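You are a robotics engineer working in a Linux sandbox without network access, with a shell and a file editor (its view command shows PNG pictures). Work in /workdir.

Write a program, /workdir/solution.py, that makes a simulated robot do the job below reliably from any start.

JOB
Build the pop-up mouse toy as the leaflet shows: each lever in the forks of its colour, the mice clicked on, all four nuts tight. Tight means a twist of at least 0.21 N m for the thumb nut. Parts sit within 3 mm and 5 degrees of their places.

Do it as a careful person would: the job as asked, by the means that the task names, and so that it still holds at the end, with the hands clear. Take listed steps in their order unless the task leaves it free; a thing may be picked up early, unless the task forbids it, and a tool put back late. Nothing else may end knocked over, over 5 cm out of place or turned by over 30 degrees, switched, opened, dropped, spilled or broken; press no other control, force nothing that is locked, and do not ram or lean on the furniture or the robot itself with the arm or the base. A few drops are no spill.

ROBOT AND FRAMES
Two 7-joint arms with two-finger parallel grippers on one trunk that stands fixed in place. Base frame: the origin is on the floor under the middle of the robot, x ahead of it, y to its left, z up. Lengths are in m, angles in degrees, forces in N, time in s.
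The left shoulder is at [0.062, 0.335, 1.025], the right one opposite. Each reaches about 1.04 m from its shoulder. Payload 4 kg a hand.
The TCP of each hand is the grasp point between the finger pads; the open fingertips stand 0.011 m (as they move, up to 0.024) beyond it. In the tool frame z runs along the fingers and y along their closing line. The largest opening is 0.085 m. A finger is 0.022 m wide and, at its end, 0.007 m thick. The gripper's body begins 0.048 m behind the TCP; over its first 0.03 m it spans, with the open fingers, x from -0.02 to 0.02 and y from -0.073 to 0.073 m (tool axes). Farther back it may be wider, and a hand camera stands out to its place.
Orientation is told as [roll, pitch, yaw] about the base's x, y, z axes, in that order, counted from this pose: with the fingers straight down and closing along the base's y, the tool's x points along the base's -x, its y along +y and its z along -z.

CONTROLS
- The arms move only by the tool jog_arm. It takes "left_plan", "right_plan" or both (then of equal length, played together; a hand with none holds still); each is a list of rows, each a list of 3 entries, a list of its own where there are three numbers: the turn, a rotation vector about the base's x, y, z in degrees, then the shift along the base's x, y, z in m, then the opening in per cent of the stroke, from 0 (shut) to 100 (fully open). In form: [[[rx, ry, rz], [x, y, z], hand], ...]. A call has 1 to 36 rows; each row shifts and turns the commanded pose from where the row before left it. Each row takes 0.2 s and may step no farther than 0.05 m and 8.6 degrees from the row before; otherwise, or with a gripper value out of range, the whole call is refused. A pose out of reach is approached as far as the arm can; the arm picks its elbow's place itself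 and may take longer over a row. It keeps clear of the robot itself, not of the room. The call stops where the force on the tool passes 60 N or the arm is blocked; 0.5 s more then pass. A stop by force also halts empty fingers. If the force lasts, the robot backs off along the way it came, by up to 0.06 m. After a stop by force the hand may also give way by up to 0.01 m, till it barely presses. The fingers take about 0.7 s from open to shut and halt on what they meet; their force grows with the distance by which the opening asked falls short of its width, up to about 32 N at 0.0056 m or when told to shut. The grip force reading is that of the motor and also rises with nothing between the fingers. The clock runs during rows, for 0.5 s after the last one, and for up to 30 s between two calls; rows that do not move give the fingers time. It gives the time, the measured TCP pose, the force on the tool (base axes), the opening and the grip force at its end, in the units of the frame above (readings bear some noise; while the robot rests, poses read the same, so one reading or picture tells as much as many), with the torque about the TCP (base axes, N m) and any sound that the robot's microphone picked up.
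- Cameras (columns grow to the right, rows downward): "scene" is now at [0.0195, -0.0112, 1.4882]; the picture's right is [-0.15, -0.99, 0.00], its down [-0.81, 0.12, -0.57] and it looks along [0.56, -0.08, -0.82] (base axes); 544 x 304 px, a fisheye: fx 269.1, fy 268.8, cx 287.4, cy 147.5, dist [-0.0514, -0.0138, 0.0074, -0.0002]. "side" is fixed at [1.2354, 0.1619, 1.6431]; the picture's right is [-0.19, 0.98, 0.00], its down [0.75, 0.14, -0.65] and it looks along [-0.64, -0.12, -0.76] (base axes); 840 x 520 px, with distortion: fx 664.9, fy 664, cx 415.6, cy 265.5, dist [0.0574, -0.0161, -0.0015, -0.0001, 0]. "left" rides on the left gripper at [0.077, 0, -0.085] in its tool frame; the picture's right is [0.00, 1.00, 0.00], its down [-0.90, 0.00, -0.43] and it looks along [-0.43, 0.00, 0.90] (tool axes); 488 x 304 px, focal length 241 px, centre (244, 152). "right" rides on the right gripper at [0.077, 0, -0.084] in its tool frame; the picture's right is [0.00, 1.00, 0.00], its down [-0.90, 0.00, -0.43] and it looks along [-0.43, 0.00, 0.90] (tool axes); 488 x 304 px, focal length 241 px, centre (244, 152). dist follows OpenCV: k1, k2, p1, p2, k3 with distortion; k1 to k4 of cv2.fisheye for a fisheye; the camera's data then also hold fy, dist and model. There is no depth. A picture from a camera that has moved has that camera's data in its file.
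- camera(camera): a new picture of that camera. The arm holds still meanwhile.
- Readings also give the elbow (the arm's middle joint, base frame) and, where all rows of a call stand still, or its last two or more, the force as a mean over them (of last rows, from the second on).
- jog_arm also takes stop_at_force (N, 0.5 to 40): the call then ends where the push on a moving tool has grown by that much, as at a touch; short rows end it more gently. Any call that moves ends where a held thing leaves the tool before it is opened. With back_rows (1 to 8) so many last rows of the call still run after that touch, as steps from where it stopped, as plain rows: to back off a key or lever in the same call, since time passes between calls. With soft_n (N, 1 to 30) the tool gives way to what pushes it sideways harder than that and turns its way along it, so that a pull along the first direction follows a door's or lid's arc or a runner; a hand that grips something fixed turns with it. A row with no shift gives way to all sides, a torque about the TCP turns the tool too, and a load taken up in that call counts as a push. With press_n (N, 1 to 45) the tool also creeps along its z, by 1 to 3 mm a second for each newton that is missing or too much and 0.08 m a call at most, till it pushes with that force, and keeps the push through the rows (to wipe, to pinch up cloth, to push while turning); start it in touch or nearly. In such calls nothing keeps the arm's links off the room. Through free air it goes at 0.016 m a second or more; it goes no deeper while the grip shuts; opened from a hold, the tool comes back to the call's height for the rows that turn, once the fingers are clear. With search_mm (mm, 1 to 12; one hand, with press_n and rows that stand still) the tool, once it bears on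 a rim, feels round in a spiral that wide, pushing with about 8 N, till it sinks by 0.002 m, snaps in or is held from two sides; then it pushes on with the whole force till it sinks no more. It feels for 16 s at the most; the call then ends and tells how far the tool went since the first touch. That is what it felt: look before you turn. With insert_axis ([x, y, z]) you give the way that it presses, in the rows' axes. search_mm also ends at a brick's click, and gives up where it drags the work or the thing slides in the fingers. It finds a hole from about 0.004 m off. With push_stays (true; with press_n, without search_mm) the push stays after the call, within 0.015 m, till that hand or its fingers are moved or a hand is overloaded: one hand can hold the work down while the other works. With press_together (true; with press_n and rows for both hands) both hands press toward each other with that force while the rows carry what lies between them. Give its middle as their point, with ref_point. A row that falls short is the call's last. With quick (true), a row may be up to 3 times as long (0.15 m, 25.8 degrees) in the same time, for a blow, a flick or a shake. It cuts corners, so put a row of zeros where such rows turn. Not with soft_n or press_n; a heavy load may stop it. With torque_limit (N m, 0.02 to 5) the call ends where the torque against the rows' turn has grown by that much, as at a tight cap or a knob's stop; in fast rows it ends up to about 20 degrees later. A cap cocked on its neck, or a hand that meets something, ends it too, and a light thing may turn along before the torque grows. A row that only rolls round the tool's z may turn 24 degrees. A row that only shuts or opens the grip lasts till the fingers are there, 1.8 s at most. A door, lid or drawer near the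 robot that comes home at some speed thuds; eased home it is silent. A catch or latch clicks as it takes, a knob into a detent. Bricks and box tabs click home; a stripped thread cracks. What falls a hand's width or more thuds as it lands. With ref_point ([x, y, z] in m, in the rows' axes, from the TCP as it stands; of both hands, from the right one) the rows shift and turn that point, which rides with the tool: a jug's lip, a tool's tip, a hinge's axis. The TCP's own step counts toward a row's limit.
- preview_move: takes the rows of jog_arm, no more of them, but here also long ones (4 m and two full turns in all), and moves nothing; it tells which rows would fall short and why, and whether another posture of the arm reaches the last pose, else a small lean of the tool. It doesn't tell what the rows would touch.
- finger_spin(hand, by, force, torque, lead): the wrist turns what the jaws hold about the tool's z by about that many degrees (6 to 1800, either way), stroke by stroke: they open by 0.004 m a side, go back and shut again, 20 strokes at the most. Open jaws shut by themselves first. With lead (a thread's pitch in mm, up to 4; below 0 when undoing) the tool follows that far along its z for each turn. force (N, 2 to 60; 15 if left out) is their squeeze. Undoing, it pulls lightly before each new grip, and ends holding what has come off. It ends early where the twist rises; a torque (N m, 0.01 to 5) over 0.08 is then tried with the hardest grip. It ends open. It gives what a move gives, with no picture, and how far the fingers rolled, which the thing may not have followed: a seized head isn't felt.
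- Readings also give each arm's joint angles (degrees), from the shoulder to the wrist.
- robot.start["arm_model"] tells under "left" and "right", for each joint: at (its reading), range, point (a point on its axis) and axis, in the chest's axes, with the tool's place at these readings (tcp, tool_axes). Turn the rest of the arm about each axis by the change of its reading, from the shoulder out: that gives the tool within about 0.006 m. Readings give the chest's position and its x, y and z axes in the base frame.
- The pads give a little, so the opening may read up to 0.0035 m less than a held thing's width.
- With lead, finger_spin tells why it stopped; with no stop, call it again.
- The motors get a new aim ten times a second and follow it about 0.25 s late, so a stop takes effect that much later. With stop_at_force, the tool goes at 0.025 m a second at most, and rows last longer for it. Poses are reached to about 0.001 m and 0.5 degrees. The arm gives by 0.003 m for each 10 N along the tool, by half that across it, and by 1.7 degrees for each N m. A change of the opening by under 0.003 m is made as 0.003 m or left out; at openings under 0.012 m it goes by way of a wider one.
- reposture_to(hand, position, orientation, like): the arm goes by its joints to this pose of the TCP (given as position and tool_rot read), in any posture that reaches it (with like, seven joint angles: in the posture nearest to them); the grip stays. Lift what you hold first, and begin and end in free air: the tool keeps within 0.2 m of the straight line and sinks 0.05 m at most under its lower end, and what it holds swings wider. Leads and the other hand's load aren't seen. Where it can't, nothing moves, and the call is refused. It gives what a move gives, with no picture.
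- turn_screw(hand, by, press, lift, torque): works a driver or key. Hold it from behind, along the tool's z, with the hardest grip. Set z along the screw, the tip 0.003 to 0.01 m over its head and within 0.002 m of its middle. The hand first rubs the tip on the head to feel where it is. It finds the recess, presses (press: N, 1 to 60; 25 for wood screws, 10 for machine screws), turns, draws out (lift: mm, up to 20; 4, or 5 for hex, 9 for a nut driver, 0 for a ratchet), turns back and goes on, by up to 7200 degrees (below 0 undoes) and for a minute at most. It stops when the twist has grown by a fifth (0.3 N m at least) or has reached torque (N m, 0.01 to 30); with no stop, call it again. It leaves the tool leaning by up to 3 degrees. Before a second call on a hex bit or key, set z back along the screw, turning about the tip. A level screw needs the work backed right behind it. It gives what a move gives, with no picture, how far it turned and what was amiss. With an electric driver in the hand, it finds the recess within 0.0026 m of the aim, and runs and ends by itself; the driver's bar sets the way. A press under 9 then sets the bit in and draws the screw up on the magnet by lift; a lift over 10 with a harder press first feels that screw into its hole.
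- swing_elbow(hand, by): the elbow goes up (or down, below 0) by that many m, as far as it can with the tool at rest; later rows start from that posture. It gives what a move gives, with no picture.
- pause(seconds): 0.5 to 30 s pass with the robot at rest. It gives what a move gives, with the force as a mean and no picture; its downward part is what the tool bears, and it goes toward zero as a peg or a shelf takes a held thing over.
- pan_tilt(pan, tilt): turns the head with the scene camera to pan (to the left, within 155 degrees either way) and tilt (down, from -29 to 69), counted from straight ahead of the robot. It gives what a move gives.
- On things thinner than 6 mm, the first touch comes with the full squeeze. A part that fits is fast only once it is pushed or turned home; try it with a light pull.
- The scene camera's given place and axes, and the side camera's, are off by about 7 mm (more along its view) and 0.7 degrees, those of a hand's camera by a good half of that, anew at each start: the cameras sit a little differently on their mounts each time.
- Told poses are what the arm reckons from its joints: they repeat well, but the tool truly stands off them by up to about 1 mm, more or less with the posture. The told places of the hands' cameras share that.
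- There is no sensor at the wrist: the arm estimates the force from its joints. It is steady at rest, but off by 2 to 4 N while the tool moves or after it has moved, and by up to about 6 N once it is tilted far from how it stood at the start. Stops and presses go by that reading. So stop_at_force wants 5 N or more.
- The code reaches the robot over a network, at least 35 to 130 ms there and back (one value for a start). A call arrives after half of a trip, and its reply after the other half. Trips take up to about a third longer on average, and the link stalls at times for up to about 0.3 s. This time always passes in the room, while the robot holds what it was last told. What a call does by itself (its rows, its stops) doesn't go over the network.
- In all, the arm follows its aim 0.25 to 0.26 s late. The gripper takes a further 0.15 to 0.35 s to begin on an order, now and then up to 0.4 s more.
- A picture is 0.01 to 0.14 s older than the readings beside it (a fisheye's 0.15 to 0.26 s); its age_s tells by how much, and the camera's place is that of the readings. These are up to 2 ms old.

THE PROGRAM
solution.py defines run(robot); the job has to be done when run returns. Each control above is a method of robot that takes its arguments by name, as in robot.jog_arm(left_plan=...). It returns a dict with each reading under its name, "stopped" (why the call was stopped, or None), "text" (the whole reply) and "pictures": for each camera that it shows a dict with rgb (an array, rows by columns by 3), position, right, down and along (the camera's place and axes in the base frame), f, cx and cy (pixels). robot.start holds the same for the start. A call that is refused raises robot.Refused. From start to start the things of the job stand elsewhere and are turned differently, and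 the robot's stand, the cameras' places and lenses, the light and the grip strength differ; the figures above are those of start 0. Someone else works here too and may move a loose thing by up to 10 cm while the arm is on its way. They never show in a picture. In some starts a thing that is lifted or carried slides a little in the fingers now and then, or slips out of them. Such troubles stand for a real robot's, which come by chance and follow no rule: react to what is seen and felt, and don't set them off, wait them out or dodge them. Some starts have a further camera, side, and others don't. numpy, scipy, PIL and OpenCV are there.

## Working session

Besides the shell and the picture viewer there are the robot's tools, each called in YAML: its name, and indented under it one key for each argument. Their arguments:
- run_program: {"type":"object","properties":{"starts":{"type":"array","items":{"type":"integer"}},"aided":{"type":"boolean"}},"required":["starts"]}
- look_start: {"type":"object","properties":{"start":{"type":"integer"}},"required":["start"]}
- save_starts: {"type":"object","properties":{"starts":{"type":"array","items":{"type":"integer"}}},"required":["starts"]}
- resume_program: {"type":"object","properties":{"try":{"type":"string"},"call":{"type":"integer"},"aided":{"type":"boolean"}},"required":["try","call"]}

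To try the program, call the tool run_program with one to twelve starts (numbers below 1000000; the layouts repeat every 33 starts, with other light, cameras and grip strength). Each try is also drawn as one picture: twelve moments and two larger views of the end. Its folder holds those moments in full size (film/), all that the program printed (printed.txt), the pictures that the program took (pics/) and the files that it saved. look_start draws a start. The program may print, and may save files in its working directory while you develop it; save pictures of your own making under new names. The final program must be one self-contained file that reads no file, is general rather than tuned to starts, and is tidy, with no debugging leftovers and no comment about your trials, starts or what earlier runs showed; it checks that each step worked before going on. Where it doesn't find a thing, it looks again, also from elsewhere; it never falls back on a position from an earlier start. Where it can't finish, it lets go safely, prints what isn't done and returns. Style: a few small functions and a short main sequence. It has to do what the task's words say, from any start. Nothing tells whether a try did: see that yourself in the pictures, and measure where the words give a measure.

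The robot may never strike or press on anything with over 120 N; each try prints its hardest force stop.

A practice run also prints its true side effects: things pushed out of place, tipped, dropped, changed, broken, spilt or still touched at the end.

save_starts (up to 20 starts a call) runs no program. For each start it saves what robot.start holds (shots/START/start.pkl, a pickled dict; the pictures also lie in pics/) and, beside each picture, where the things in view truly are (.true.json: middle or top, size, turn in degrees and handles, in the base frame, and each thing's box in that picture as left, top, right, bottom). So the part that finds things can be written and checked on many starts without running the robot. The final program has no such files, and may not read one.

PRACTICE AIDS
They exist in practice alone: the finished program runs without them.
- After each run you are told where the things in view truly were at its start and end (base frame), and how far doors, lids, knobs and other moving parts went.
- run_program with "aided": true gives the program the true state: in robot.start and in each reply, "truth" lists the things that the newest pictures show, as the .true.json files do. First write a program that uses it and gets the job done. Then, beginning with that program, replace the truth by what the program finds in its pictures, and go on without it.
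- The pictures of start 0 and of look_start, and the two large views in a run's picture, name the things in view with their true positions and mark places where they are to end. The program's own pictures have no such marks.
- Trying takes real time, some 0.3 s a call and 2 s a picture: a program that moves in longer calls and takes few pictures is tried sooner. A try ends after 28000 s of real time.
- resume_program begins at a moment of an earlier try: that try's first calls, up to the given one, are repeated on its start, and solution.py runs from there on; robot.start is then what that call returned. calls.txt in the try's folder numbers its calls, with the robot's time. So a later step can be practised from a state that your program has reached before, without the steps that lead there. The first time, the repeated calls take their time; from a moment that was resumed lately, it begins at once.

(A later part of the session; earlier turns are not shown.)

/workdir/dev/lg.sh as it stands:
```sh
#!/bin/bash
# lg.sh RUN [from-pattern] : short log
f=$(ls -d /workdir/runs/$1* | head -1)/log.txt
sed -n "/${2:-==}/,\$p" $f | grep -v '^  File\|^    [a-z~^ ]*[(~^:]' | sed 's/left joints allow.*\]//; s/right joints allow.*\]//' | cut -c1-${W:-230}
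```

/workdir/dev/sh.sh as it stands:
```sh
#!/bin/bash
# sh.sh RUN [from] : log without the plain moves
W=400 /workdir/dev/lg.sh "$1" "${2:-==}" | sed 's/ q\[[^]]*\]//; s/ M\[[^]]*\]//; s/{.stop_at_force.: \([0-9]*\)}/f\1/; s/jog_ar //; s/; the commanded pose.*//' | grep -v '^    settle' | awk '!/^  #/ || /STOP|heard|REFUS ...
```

```bash
cd /workdir; dev/sh.sh 026_start178 "white lever" | sed -n '1,75p' | cut -c1-190; echo ......; dev/sh.sh 026_start178 "rear left nut" | grep -v "^over\|finger\|see_around\|see_base" | cut -c1-170; grep "^survey" runs/026_start178/log.txt | tr ';' '\n' | grep " nut\|survey" | cut -c1-70 | tr '\n' ' ' | sed 's/survey/\n/g' | sed 's/leaflet[^]]*\]//'
```

```text
survey 56s leaflet 0.60 [826.1 -2.2 750.4 0.3 -0.0 -1.3]; lever tray 0.74 [610.0 213.4 748.6 -0.8 -0.1 0.2]; spacer tray 0.71 [607.3 -395.6 749.5 -0.2 0.1 0.1]; base 0.00 [637.0 -76.2 750.2 
== make_room (state at call 44, t69)
- approach
plan 0.3s nut right w29 pick [476.3 -110.8 778.1 -179.5 2.8 -25.8] lean 3 put [472.0 -228.0 777.2 180.0 0.0 45.0] lean 0 final True
see_part nut [476.8 -109.4 757.6 -0.0 -0.0 35.7] d[1.3 0.8 -0.9][-0.7 -2.8 46.5] 
see_around 0.0s
plan 0.3s nut right w29 pick [476.8 -109.4 777.2 180.0 -0.0 -24.3] lean 0 put [472.0 -228.0 777.2 180.0 0.0 -0.0] lean 0 final True
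- grip
- set_down
- let_go
- draw_base
plan 0.0s base right w28 pick [592.2 -94.1 805.5 179.7 0.6 -6.4] lean 1 put [592.2 -94.1 805.5 179.7 0.6 -6.4] lean 1 final True
see_base [638.1 -75.8 750.8 -0.1 0.3 -6.4] d[1.2 0.4 0.5][0.2 -0.3 0.0] 
- grip
see_base [618.5 -76.3 750.5 -0.1 0.3 -6.5] d[1.0 -0.5 0.9][-0.0 0.3 -0.1] 
== red lever (state at call 68, t142)
- approach
plan 0.2s red lever left w12 pick [702.8 181.7 790.1 180.0 0.2 0.2] lean 0 put [641.5 -9.5 805.3 179.9 0.3 -6.5] lean 0 final True
see_part red lever [643.8 182.7 768.0 -0.3 0.4 0.4] d[-0.9 1.2 -1.4][-0.2 0.2 0.2] 
see_around 0.1s lever tray d[-0.7 1.3 1.0][-0.0 0.4 0.3]
plan 0.4s red lever left w12 pick [683.9 182.9 788.7 180.0 0.4 0.4] lean 0 put [556.0 247.0 781.0 180.0 0.0 90.0] lean 0 final False
- grip
- set_down
- let_go
- approach
plan 0.2s red lever left w12 pick [556.0 272.0 781.0 180.0 0.0 90.0] lean 0 put [648.5 -10.2 805.3 179.9 0.3 -6.5] lean 0 final True
see_part red lever [556.6 208.5 760.6 -0.4 0.1 90.4] d[0.6 1.5 0.6][-0.1 -0.4 0.4] 
see_around 0.9s lever tray d[1.4 0.0 0.1][0.7 -0.5 -0.1] white lever d[0.7 1.1 -1.2][0.5 -0.3 0.3] mouse d[0.4 0.7 0.3][0.1 -0.0 4.2] mouse d[-0.5 0.7 -0.9][0.0 0.1 1.7]
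plan 0.2s red lever left w12 pick [556.1 273.6 781.5 -180.0 0.1 90.4] lean 0 put [648.5 -10.2 805.3 179.9 0.3 -6.5] lean 0 final True
- grip
- line_up
see_held [584.3 -2.4 864.1 -0.3 0.1 -6.6] d[0.3 0.3 -1.2][0.0 0.2 0.1] score 0.68 
see_base [620.0 -75.9 749.9 -0.2 0.1 -6.2] d[1.4 0.4 -0.5][-0.2 -0.1 0.3] 
see_held [584.4 -2.1 808.8 -0.3 0.2 -6.7] d[-0.6 -0.1 -0.4][0.0 0.1 -0.2] score 0.68 
see_base [620.4 -76.1 750.1 -0.4 -0.1 -6.2] d[0.5 -0.2 0.1][-0.1 -0.2 -0.0] 
- lower
over red lever [-0.4 -0.0 -0.5]
- slide_home
- let_go
see_base [620.2 -76.0 750.1 -0.2 0.1 -6.3] d[-0.2 0.1 0.1][0.2 0.2 -0.0] 
see_part red lever [585.3 -3.4 783.9 -0.6 -0.1 -5.7] d[0.1 -0.8 0.4][-0.2 0.1 0.5] 
misfit red lever [0.3 -0.7 -0.0 -0.3 -0.2 0.5] across 0.8 up -0.0 turn 0.6 fast False 
inspect red lever True
== green lever (state at call 96, t194)
- approach
plan 0.2s green lever left w12 pick [722.7 321.3 790.6 174.6 -7.6 -66.6] lean 9 put [644.7 -55.3 805.0 179.8 0.1 -6.3] lean 0 final True
see_part green lever [696.9 378.2 763.0 -3.8 -7.6 -66.2] d[0.5 1.0 1.7][0.6 -1.5 0.6] 
see_around 0.1s lever tray d[0.1 -1.1 0.6][-0.0 0.2 -0.0]
plan 0.2s green lever left w12 pick [711.7 344.4 789.1 180.0 -7.6 -66.2] lean 8 put [619.8 -52.6 805.1 179.8 0.1 -6.3] lean 0 final True
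see_part green lever [697.3 378.0 763.4 -3.2 -8.0 -66.2] d[0.4 -0.2 0.4][-0.1 -0.7 0.1] 
see_around 0.1s lever tray d[0.1 0.3 0.1][-0.1 0.4 0.0]
plan 0.2s green lever left w12 pick [712.1 344.4 789.8 180.0 -8.0 -66.2] lean 8 put [619.8 -52.6 805.1 179.8 0.1 -6.3] lean 0 final True
- grip
- line_up
see_held [579.4 -48.0 865.1 -0.2 -0.2 -5.6] d[-0.6 0.7 -0.3][-0.0 -0.1 0.7] score 0.62 
see_base [619.9 -75.9 749.7 -0.3 0.1 -6.3] d[-0.3 0.1 -0.4][-0.1 -0.0 -0.0] 
see_held [580.3 -47.2 809.3 -1.7 0.3 -7.4] d[0.7 0.5 0.0][-1.6 0.5 -1.1] score 0.75 
see_base [620.0 -75.6 749.2 -0.3 0.1 -6.3] d[0.1 0.3 -0.5][-0.0 0.0 0.0] 
- lower
  #110 t221 l 15 f6 p[619.7 -53.2 806.1] r[-1.5 0.4 174.1] F[0.9 1.8 2.1] g12.0 STOP row 15 (left hand) touch 
over green lever [0.1 0.4 1.6]
- slide_home
- let_go
see_base [620.1 -75.7 749.9 -0.2 0.0 -6.3] d[0.0 -0.1 0.7][0.1 -0.1 0.0] 
see_part green lever [579.1 -48.9 783.8 -0.6 -0.1 -6.1] d[-0.7 -1.1 0.7][-0.3 -0.2 0.1] 
misfit green lever [-0.6 -1.0 -0.0 -0.3 -0.1 0.1] across 1.2 up -0.0 turn 0.4 fast False 
inspect green lever True
== blue lever (state at call 115, t226)
- approach
plan 0.1s blue lever left w12 pick [675.3 117.6 790.9 180.0 0.1 0.2] lean 0 put [604.6 -96.9 805.0 179.8 0.0 -6.3] lean 0 final True
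see_part blue lever [642.6 118.6 767.1 -0.4 -0.8 0.4] d[-2.6 1.1 -2.8][-0.4 -0.9 0.2] 
see_around 0.1s lever tray d[-1.7 0.4 -0.9][-0.0 -0.2 -0.0]
plan 0.1s blue lever left w12 pick [672.4 118.8 788.6 180.0 -0.8 0.4] lean 1 put [604.6 -96.9 805.0 179.8 0.0 -6.3] lean 0 final True
- grip
- line_up
......
== rear left nut (state at call 453, t866)
- approach
plan 1.0s nut right w29 pick [707.1 -244.4 778.0 177.5 -0.3 92.4] lean 3 put [520.0 136.0 782.2 180.0 0.0 30.0] lean 0 final False
see_part nut [709.5 -245.8 757.6 -0.0 -0.0 92.0] d[1.6 -1.5 -0.8][-0.4 2.5 -0.4] 
plan 1.0s nut right w29 pick [709.5 -245.8 777.2 180.0 -0.0 92.0] lean 0 put [520.0 136.0 782.2 180.0 0.0 30.0] lean 0 final False
- grip
- set_down
- let_go
- approach
plan 0.5s nut left w29 pick [520.0 136.0 782.2 180.0 0.0 15.0] lean 0 put [680.9 20.4 856.0 179.7 -0.1 -6.5] lean 0 final True
see_part nut [521.5 137.4 762.6 -0.0 -0.0 30.8] d[1.5 1.4 0.0][-0.0 -0.0 0.8] 
plan 0.4s nut left w29 pick [521.5 137.4 782.2 180.0 -0.0 15.8] lean 0 put [680.9 20.4 856.0 179.7 -0.1 -6.5] lean 0 final True
- grip
- line_up
see_held [680.5 20.7 873.8 -0.6 -0.1 8.3] d[-0.7 0.5 -0.8][-0.0 -0.2 -0.3] score 0.70 
see_stud d[-0.4 0.0 0.0][0.0 0.0 0.0]
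- lower
  #474 t915 l 15 f6 p[683.3 20.4 867.2] r[0.0 -0.6 174.2] F[-0.9 1.5 2.3] g28.1 STOP row 10 (left hand) touch 
  #476 t919 l 15 f6 p[683.8 20.0 867.3] r[0.0 -0.6 174.2] F[-0.7 1.6 1.6] g28.1 STOP row 10 (left hand) touch 
  #478 t923 l 15 f6 p[682.6 22.0 862.6] r[0.0 -0.6 173.7] F[-0.4 0.6 1.0] g28.1 STOP row 12 (left hand) touch 
- screw_home
see_part nut [682.8 23.8 835.1 0.3 0.8 37.2] d[-0.6 1.2 -0.2][0.3 0.4 43.4] 
misfit rear left nut [-0.9 1.0 0.1 0.0 0.4 43.7] across 1.3 up 0.1 turn 0.4 fast True 
inspect rear left nut True
== rear right nut (state at call 486, t1116)
- approach
plan 0.6s nut right w29 pick [470.6 -227.8 778.2 -179.8 -0.7 -16.3] lean 1 put [660.2 -183.9 855.0 -179.7 0.4 38.5] lean 0 final True
see_part nut [471.2 -226.9 757.6 -0.1 0.0 59.0] d[0.3 1.0 -1.0][-0.0 0.7 0.3] 
plan 0.6s nut right w29 pick [471.2 -226.9 777.2 180.0 -0.0 -1.0] lean 0 put [660.2 -183.9 855.0 -179.7 0.4 38.5] lean 0 final True
- grip
- line_up
see_held [660.3 -184.1 872.5 0.6 0.0 98.0] d[0.3 0.1 -1.1][-0.1 0.0 -0.4] score 0.56 
see_stud d[-0.8 0.1 0.0][0.0 0.0 0.0]
- lower
  #497 t1141 r 15 f6 p[656.8 -184.4 866.6] r[-0.3 -0.5 -141.6] F[-0.5 -2.0 0.8] g28.1 STOP row 10 (right hand) touch 
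  #499 t1145 r 15 f6 p[657.9 -184.3 866.6] r[-0.3 -0.5 -141.6] F[-0.7 -1.4 0.7] g28.1 STOP row 10 (right hand) touch 
  #501 t1148 r 15 f6 p[657.4 -183.7 866.6] r[-0.7 -0.2 -141.1] F[-0.6 -1.1 -0.6] g28.1 STOP row 10 (right hand) touch 
  #503 t1152 r 15 f6 p[656.0 -183.8 866.5] r[0.0 -0.1 -141.6] F[-1.2 -1.5 0.9] g28.1 STOP row 9 (right hand) touch 
  #505 t1156 r 15 f6 p[655.4 -184.5 865.8] r[-0.3 -0.5 -141.6] F[-0.9 -1.1 0.7] g28.1 STOP row 10 (right hand) touch 
  #507 t1159 r 15 f6 p[656.0 -185.4 865.4] r[-0.7 -0.3 -141.6] F[-0.5 -2.1 0.3] g28.1 STOP row 10 (right hand) touch 
- screw_home
!! see_part: Mishap the nut is not where it was
!! inspect: Mishap the nut is not where it was
!! build: Mishap the nut is not where it was
- clear_hands
== survey
survey 17s leaflet 0.63 [824.8 -7.8 752.7 -0.1 0.1 -0.8]; lever tray 0.79 [609.6 213.6 748.4 -0.8 0.0 0.3]; spacer tray 0.79 [607.8 -396.0 749.1 -0.3 0.2 0.2]; base 0.00 
== make_room (state at call 556, t1246)
== rear right nut (state at call 556, t1246)
- approach
plan 0.4s nut right w29 pick [703.1 -313.9 779.2 179.6 -4.4 -48.9] lean 4 put [657.2 -184.5 855.3 -179.5 0.5 38.1] lean 1 final True
see_part nut [706.4 -316.1 762.6 0.0 0.0 10.6] d[2.4 -1.0 3.0][3.6 2.7 -0.4] 
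plan 0.5s nut right w29 pick [706.4 -316.1 782.2 180.0 0.1 -49.4] lean 0 put [657.2 -184.5 855.3 -179.5 0.5 38.1] lean 1 final True
- grip
- line_up
see_held [657.9 -183.7 873.4 0.7 -0.1 98.2] d[0.4 0.7 -0.7][-0.0 0.1 0.3] score 0.53 
see_stud d[-0.8 0.1 0.0][0.0 0.0 0.0]
- lower
  #568 t1288 r 15 f6 p[656.7 -184.9 867.2] r[-0.3 -0.3 -142.2] F[-0.4 -0.4 0.5] g28.1 STOP row 9 (right hand) touch 
  #570 t1291 r 15 f6 p[657.2 -185.7 867.2] r[-0.7 -0.1 -142.1] F[0.3 -0.7 -0.6] g28.1 STOP row 9 (right hand) touch 
  #572 t1295 r 15 f6 p[657.1 -184.7 867.4] r[-0.3 -0.4 -142.1] F[0.2 -1.3 0.0] g28.1 STOP row 9 (right hand) touch 
  #574 t1298 r 15 f6 p[656.1 -184.8 867.2] r[-0.3 -0.4 -142.1] F[-0.1 -0.9 1.2] g28.1 STOP row 9 (right hand) touch 
  #576 t1302 r 15 f6 p[654.9 -185.6 867.4] r[-0.7 -0.2 -142.6] F[0.0 -2.6 0.3] g28.1 STOP row 9 (right hand) touch 
  #578 t1306 r 15 f6 p[655.6 -186.3 863.8] r[-0.3 -0.5 -142.1] F[-1.8 -0.9 0.1] g28.1 STOP row 11 (right hand) touch 
- screw_home
!! see_part: Mishap the nut is not where it was
!! inspect: Mishap the nut is not where it was
!! build: Mishap the nut is not where it was
- clear_hands
== survey
survey 14s leaflet 0.63 [824.4 -8.6 753.7 0.0 0.1 -0.9]; lever tray 0.78 [609.3 213.5 748.2 -0.9 0.1 0.2]; spacer tray 0.80 [608.0 -396.4 749.3 -0.1 0.2 0.3]; base 0.00 [
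== make_room (state at call 627, t1396)
== rear right nut (state at call 627, t1396)
- approach
plan 1.2s nut right w29 pick [764.4 -351.1 782.1 169.7 -1.4 -5.2] lean 10 put [628.9 -404.5 781.1 -180.0 -30.0 120.0] lean 30 final False
see_part nut [765.7 -353.9 763.9 23.6 20.7 54.9] d[1.9 0.9 2.3][3.6 1.3 -2.5] 
plan 1.4s nut right w29 pick [766.8 -351.5 784.6 173.1 0.3 -7.7] lean 7 put [511.5 179.1 781.1 180.0 -30.0 30.0] lean 30 final False
- grip
- set_down
  #637 t1439 r 12 f6 p[511.8 178.8 785.5] r[-0.1 30.0 -150.0] F[-0.5 -0.9 1.9] g28.1 STOP row 12 (right hand) touch 
- let_go
- approach
plan 0.7s nut right w29 pick [520.0 184.0 782.2 180.0 0.0 30.0] lean 0 put [657.8 -185.3 855.4 -179.5 0.3 38.0] lean 1 final True
see_part nut [520.2 183.8 762.6 0.0 -0.0 134.5] d[0.2 -0.2 0.0][-0.0 0.0 44.5] 
plan 0.7s nut right w29 pick [520.2 183.8 782.2 180.0 0.0 29.5] lean 0 put [657.8 -185.3 855.4 -179.5 0.3 38.0] lean 1 final True
- grip
- line_up
see_held [657.0 -185.4 873.9 -0.1 -0.5 143.1] d[-0.4 -0.2 -0.0][0.1 -0.1 0.0] score 0.65 
see_stud d[-0.8 0.1 0.0][0.0 0.0 0.0]
- lower
  #650 t1464 r 15 f6 p[657.3 -184.4 865.6] r[-0.2 -0.5 -141.9] F[0.2 -1.2 -0.6] g28.1 STOP row 10 (right hand) touch 
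  #652 t1467 r 15 f6 p[657.6 -184.7 866.2] r[-0.2 -0.5 -141.9] F[-0.7 -1.1 -0.3] g28.1 STOP row 10 (right hand) touch 
  #654 t1471 r 15 f6 p[658.4 -183.3 866.6] r[-0.4 -0.6 -142.3] F[-0.6 -0.9 0.8] g28.1 STOP row 9 (right hand) touch 
  #656 t1474 r 15 f6 p[656.5 -183.6 866.7] r[-0.4 -0.6 -141.8] F[0.8 -0.7 1.1] g28.1 STOP row 9 (right hand) touch 
  #658 t1478 r 15 f6 p[656.6 -184.9 861.9] r[0.0 -0.3 -141.8] F[-0.3 -1.5 0.2] g28.1 STOP row 14 (right hand) touch 
- screw_home
see_part nut [656.3 -185.4 835.9 0.4 -0.0 -7.9] d[0.1 1.0 0.0][0.4 -0.5 -15.9] 
misfit rear right nut [-0.7 1.0 0.0 0.1 -0.2 -0.3] across 1.2 up 0.0 turn 0.2 fast True 
inspect rear right nut True
== front left nut (state at call 665, t1660)
- approach
plan 0.5s nut right w29 pick [439.3 -306.1 778.2 -179.7 0.4 -9.9] lean 1 put [616.9 28.6 856.9 -179.7 -0.2 52.4] lean 0 final True
see_part nut [440.6 -305.7 757.6 -0.0 -0.0 96.1] d[1.4 0.2 -0.9][-0.3 -0.4 1.1] 
plan 0.5s nut right w29 pick [440.6 -305.7 777.2 -180.0 -0.0 6.1] lean 0 put [616.9 28.6 856.9 -179.7 -0.2 52.4] lean 0 final True
- grip
- line_up
see_held [615.5 27.9 876.1 -0.2 -0.4 142.5] d[-0.9 -1.2 1.3][0.1 -0.1 0.1] score 0.70 
see_stud d[-0.8 0.7 -0.0][0.0 0.0 0.0]
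- lower
  #675 t1683 r 15 f6 p[616.8 29.3 865.1] r[-0.4 0.0 -127.7] F[-0.9 -1.9 -0.2] g28.1 STOP row 10 (right hand) touch 
- screw_home
see_part nut [614.5 29.2 836.9 0.6 0.1 116.5] d[0.6 0.5 -0.9][-0.5 0.1 4.2] 
misfit front left nut [-1.0 0.8 -0.0 -0.2 0.1 123.7] across 1.3 up -0.0 turn 0.2 fast True 
inspect front left nut True
== front right nut (state at call 682, t1887)
- approach
plan 3.9s nut right w29 pick [692.2 -648.8 780.3 -166.1 13.1 -78.5] lean 19 put [627.9 -410.5 780.2 180.0 -50.0 105.0] lean 50 final False
!! see_part: Mishap the nut is not where it was
!! approach: Mishap the nut is not where it was
!! build: Mishap the nut is not where it was
- clear_hands
== survey
survey 14s leaflet 0.62 [827.2 -3.6 753.4 0.1 0.2 -0.6]; lever tray 0.79 [609.9 213.4 748.9 -0.9 0.1 0.2]; spacer tray 0.78 [605.8 -396.1 749.4 -0.2 0.1 0.4]; base 0.00 [
== make_room (state at call 728, t1964)
== front right nut (state at call 728, t1964)
- approach
plan 3.1s nut right w29 pick [722.5 -645.0 786.8 -151.9 18.0 -66.1] lean 33 put [630.3 -385.1 779.6 180.0 -40.0 -120.0] lean 40 final False
!! see_part: Mishap the nut is not where it was
!! approach: Mishap the nut is not where it was
!! build: Mishap the nut is not where it was
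- clear_hands
== survey
survey 15s leaflet 0.68 [824.6 -3.6 753.2 -0.2 0.4 -0.8]; lever tray 0.78 [609.3 213.5 748.4 -0.6 0.2 0.2]; spacer tray 0.80 [606.0 -396.1 749.1 -0.0 0.2 0.5]; base 0.00 
== make_room (state at call 776, t2052)
== front right nut (state at call 776, t2052)
- approach
plan 3.5s nut right w29 pick [722.0 -644.0 782.6 -155.0 11.1 -64.2] lean 27 put [630.3 -385.1 779.6 180.0 -40.0 -120.0] lean 40 final False
!! see_part: Mishap the nut is not where it was
!! approach: Mishap the nut is not where it was
!! build: Mishap the nut is not where it was
- clear_hands
== survey
survey 17s leaflet 0.63 [825.3 -4.3 751.6 -0.1 0.1 -0.8]; lever tray 0.78 [609.6 213.6 748.5 -0.9 0.1 0.3]; spacer tray 0.79 [605.8 -395.9 749.1 -0.3 0.2 0.5]; base 0.00 
== make_room (state at call 824, t2147)
== front right nut (state at call 824, t2147)
!! build: Mishap no nut is to be seen
- clear_hands
== survey
survey 14s leaflet 0.63 [824.6 -4.6 753.1 0.0 0.1 -0.8]; lever tray 0.81 [609.4 213.3 748.4 -0.9 0.1 0.2]; spacer tray 0.80 [605.9 -396.1 749.2 -0.1 0.1 0.5]; base 0.00 [
== make_room (state at call 868, t2226)
== front right nut (state at call 868, t2226)
- approach
plan 3.8s nut right w29 pick [539.8 -652.5 782.2 180.0 36.1 -88.1] lean 36 put [619.1 -404.5 781.1 180.0 -30.0 60.0] lean 30 final False
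!! see_part: Mishap the nut is not where it was
!! approach: Mishap the nut is not where it was
!! build: Mishap the nut is not where it was
- clear_hands
== survey
survey 15s leaflet 0.60 [825.4 12.8 749.9 0.1 -0.4 -0.9]; lever tray 0.81 [610.0 213.5 748.6 -0.8 -0.1 0.3]; spacer tray 0.79 [605.7 -395.9 749.5 -0.1 0.1 0.5]; base 0.00
== make_room (state at call 916, t2316)
== front right nut (state at call 916, t2316)
- approach
plan 3.5s nut right w29 pick [535.3 -645.3 793.7 -162.5 40.2 -69.8] lean 43 put [617.5 -397.7 782.0 180.0 -20.0 15.0] lean 20 final False
!! see_part: Mishap the nut is not where it was
!! approach: Mishap the nut is not where it was
!! build: Mishap the nut is not where it was
- clear_hands
== survey
survey 16s leaflet 0.69 [825.4 -39.1 749.7 -0.0 -0.0 -0.8]; lever tray 0.78 [609.8 213.6 749.1 -0.6 0.0 0.2]; spacer tray 0.81 [606.0 -396.0 749.3 -0.0 0.2 0.5]; base 0.0
== make_room (state at call 964, t2403)
== front right nut (state at call 964, t2403)
- approach
!! plan: Mishap no way to move the nut
!! approach: Mishap no way to move the nut
!! build: Mishap no way to move the nut
- clear_hands
== survey
survey 18s leaflet 0.64 [824.6 -38.6 750.3 -0.1 -0.1 -0.8]; lever tray 0.79 [609.5 213.6 748.2 -0.7 0.2 0.2]; spacer tray 0.78 [605.7 -395.8 749.1 -0.3 0.3 0.5]; base 0.0
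== make_room (state at call 1008, t2488)
- approach
plan 1.6s nut right w29 pick [621.3 -154.7 853.9 -179.5 6.4 -72.7] lean 6 put [521.8 -316.6 783.0 180.0 20.0 30.0] lean 20 final True
see_part nut [618.6 -153.6 833.2 -26.2 30.3 -5.6] d[-2.3 -0.7 0.7][-15.5 29.3 -18.9] 
plan 0.7s nut right w29 pick [624.0 -151.3 857.8 -175.0 8.9 45.7] lean 10 put [556.0 200.0 785.2 180.0 -30.0 45.0] lean 30 final True
see_part nut [619.1 -153.9 835.8 -27.1 28.6 -5.7] d[0.4 -0.2 2.7][-0.9 -1.6 0.3] 
plan 0.4s nut right w29 pick [622.6 -152.0 856.4 -176.8 8.4 45.7] lean 9 put [513.1 229.1 781.1 180.0 -30.0 45.0] lean 30 final True
- grip
- set_down
  #1020 t2538 r 12 f6 p[513.6 228.9 784.8] r[-0.1 30.0 -135.0] F[0.6 -0.7 0.8] g29.3 STOP row 12 (right hand) touch 
- let_go
== front right nut (state at call 1023, t2542)
- approach
plan 1.5s nut left w29 pick [520.0 236.0 782.2 180.0 0.0 30.0] lean 0 put [520.0 184.0 782.2 180.0 0.0 -30.0] lean 0 final False
see_part nut [520.0 237.5 762.6 -0.0 -0.0 45.5] d[0.0 1.5 0.0][-0.0 -0.0 45.5] 
plan 1.7s nut left w29 pick [520.0 237.5 782.2 180.0 -0.0 30.5] lean 0 put [520.0 184.0 782.2 180.0 0.0 -15.0] lean 0 final False
- grip
- set_down
- let_go
- approach
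plan 0.9s nut right w29 pick [520.0 184.0 782.2 180.0 0.0 -15.0] lean 0 put [587.9 -177.8 856.1 -179.4 0.3 52.7] lean 1 final True
see_part nut [519.7 183.0 762.6 0.0 0.0 45.5] d[-0.3 -1.0 0.0][0.0 0.0 45.5] 
plan 0.8s nut right w29 pick [519.8 183.0 782.2 180.0 0.0 -14.5] lean 0 put [587.9 -177.8 856.1 -179.4 0.3 52.7] lean 1 final True
- grip
- line_up
see_held [587.2 -178.8 874.2 0.4 -0.1 112.4] d[-0.5 -0.5 -0.2][0.0 -0.0 -0.3] score 0.68 
see_stud d[-0.7 0.6 -0.0][0.0 0.0 0.0]
- lower
  #1045 t2597 r 15 f6 p[588.7 -177.3 865.9] r[-0.4 -0.3 -126.8] F[-1.6 -1.0 -1.2] g28.1 STOP row 10 (right hand) touch 
  #1047 t2600 r 15 f6 p[589.5 -177.4 866.6] r[-0.7 0.0 -127.4] F[-0.9 -1.5 -0.9] g28.1 STOP row 9 (right hand) touch 
  #1049 t2604 r 15 f6 p[589.3 -175.7 866.8] r[-0.5 -0.4 -126.9] F[0.1 -1.8 -0.9] g28.1 STOP row 9 (right hand) touch 
  #1051 t2607 r 15 f6 p[587.3 -175.9 866.9] r[-0.5 -0.4 -126.9] F[0.0 -1.8 0.1] g28.1 STOP row 9 (right hand) touch 
  #1053 t2611 r 15 f6 p[587.3 -177.6 862.0] r[-0.2 -0.1 -126.9] F[0.7 -1.5 -2.1] g28.1 STOP row 14 (right hand) touch 
- screw_home
see_part nut [588.3 -176.1 836.0 0.7 -0.3 4.3] d[0.2 0.6 -0.7][0.6 -1.0 26.5] 
misfit front right nut [-0.8 0.8 -0.1 0.3 -0.7 11.5] across 1.1 up -0.1 turn 0.8 fast True 
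inspect front right nut True
- clear_hands
END t2809 calls 1066 pics 288 cpu 339

 56s   nut 0.72 [439.9 -306.1 758.9 -1.2 -0.2 5.7]  nut 0.71 [763.8 -354.6 760.7 -7.7 29.9 6.5]  nut 0.66 [707.6 -244.0 758.2 0.1 0.6 47.8]  nut 0.66 [475.5 -110.2 758.5 1.2 2.6 -10.8] 
 12s   nut 0.73 [708.0 -244.2 758.4 -2.5 -0.3 92.4]  nut 0.71 [764.3 -354.6 761.8 -3.7 27.4 7.0]  nut 0.70 [470.9 -227.8 758.6 -0.6 -0.3 58.7]  nut 0.70 [439.6 -306.1 758.5 1.4 0.8 48.8] 
 17s   nut 0.73 [681.3 23.1 835.7 0.5 0.9 36.8]  nut 0.73 [439.0 -305.8 758.7 2.9 0.9 50.5]  nut 0.71 [764.0 -354.6 761.2 -2.4 24.9 7.2]  nut 0.61 [704.0 -315.1 759.7 -4.0 -1.9 11.2] 
 14s   nut 0.73 [682.0 22.4 836.4 0.6 0.7 36.7]  nut 0.72 [763.8 -354.8 761.5 20.2 23.0 56.1]  nut 0.70 [439.2 -305.9 758.6 0.3 -0.4 95.1]  nut 0.57 [695.8 -638.9 760.3 120.2 45.4 -155.8] 
 14s   nut 0.73 [680.6 21.2 835.1 0.3 0.7 36.4]  nut 0.72 [654.4 -185.1 835.2 0.1 0.3 -7.6]  nut 0.70 [613.1 29.7 835.6 0.2 -0.1 116.4]  nut 0.64 [728.7 -634.2 770.1 167.5 68.1 -103.3] 
 15s   nut 0.73 [680.8 20.9 835.7 0.4 0.8 36.4]  nut 0.72 [654.5 -185.4 835.8 0.1 0.3 -7.6]  nut 0.70 [613.3 29.4 836.3 0.3 -0.1 116.4]  nut 0.57 [727.9 -635.3 764.7 119.4 9.6 -171.8] 
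 17s   nut 0.73 [681.0 21.0 835.8 0.5 0.9 36.4]  nut 0.72 [654.6 -185.3 835.7 0.1 0.5 -7.6]  nut 0.70 [613.5 29.6 836.5 0.4 -0.3 116.3] 
 14s   nut 0.73 [680.9 21.0 836.7 0.6 0.6 36.5]  nut 0.72 [654.9 -185.3 835.8 0.3 0.4 -7.5]  nut 0.70 [613.4 29.4 837.3 0.2 -0.4 116.4]  nut 0.55 [539.4 -639.3 766.5 111.5 27.9 -167.6] 
 15s   nut 0.73 [680.7 21.2 835.1 0.4 0.6 36.4]  nut 0.72 [654.5 -185.1 834.8 0.2 0.2 -7.6]  nut 0.70 [613.2 29.7 835.5 0.1 -0.1 116.4]  nut 0.57 [536.6 -630.7 779.6 112.7 4.6 -176.5] 
 16s   nut 0.73 [680.6 21.1 835.3 0.4 0.9 36.5]  nut 0.72 [654.6 -185.3 835.6 -0.0 0.4 -7.5]  nut 0.70 [613.1 29.5 835.9 0.4 -0.1 116.4]  nut 0.57 [739.4 -651.8 750.3 52.9 -22.5 17.6] 
 18s   nut 0.73 [680.8 21.0 835.9 0.5 0.8 36.4]  nut 0.72 [654.5 -185.3 835.7 0.1 0.4 -7.6]  nut 0.70 [613.3 29.5 836.5 0.3 -0.2 116.4]  nut 0.55 [620.9 -153.0 832.5 -13.6 -0.5 17.3] 
```

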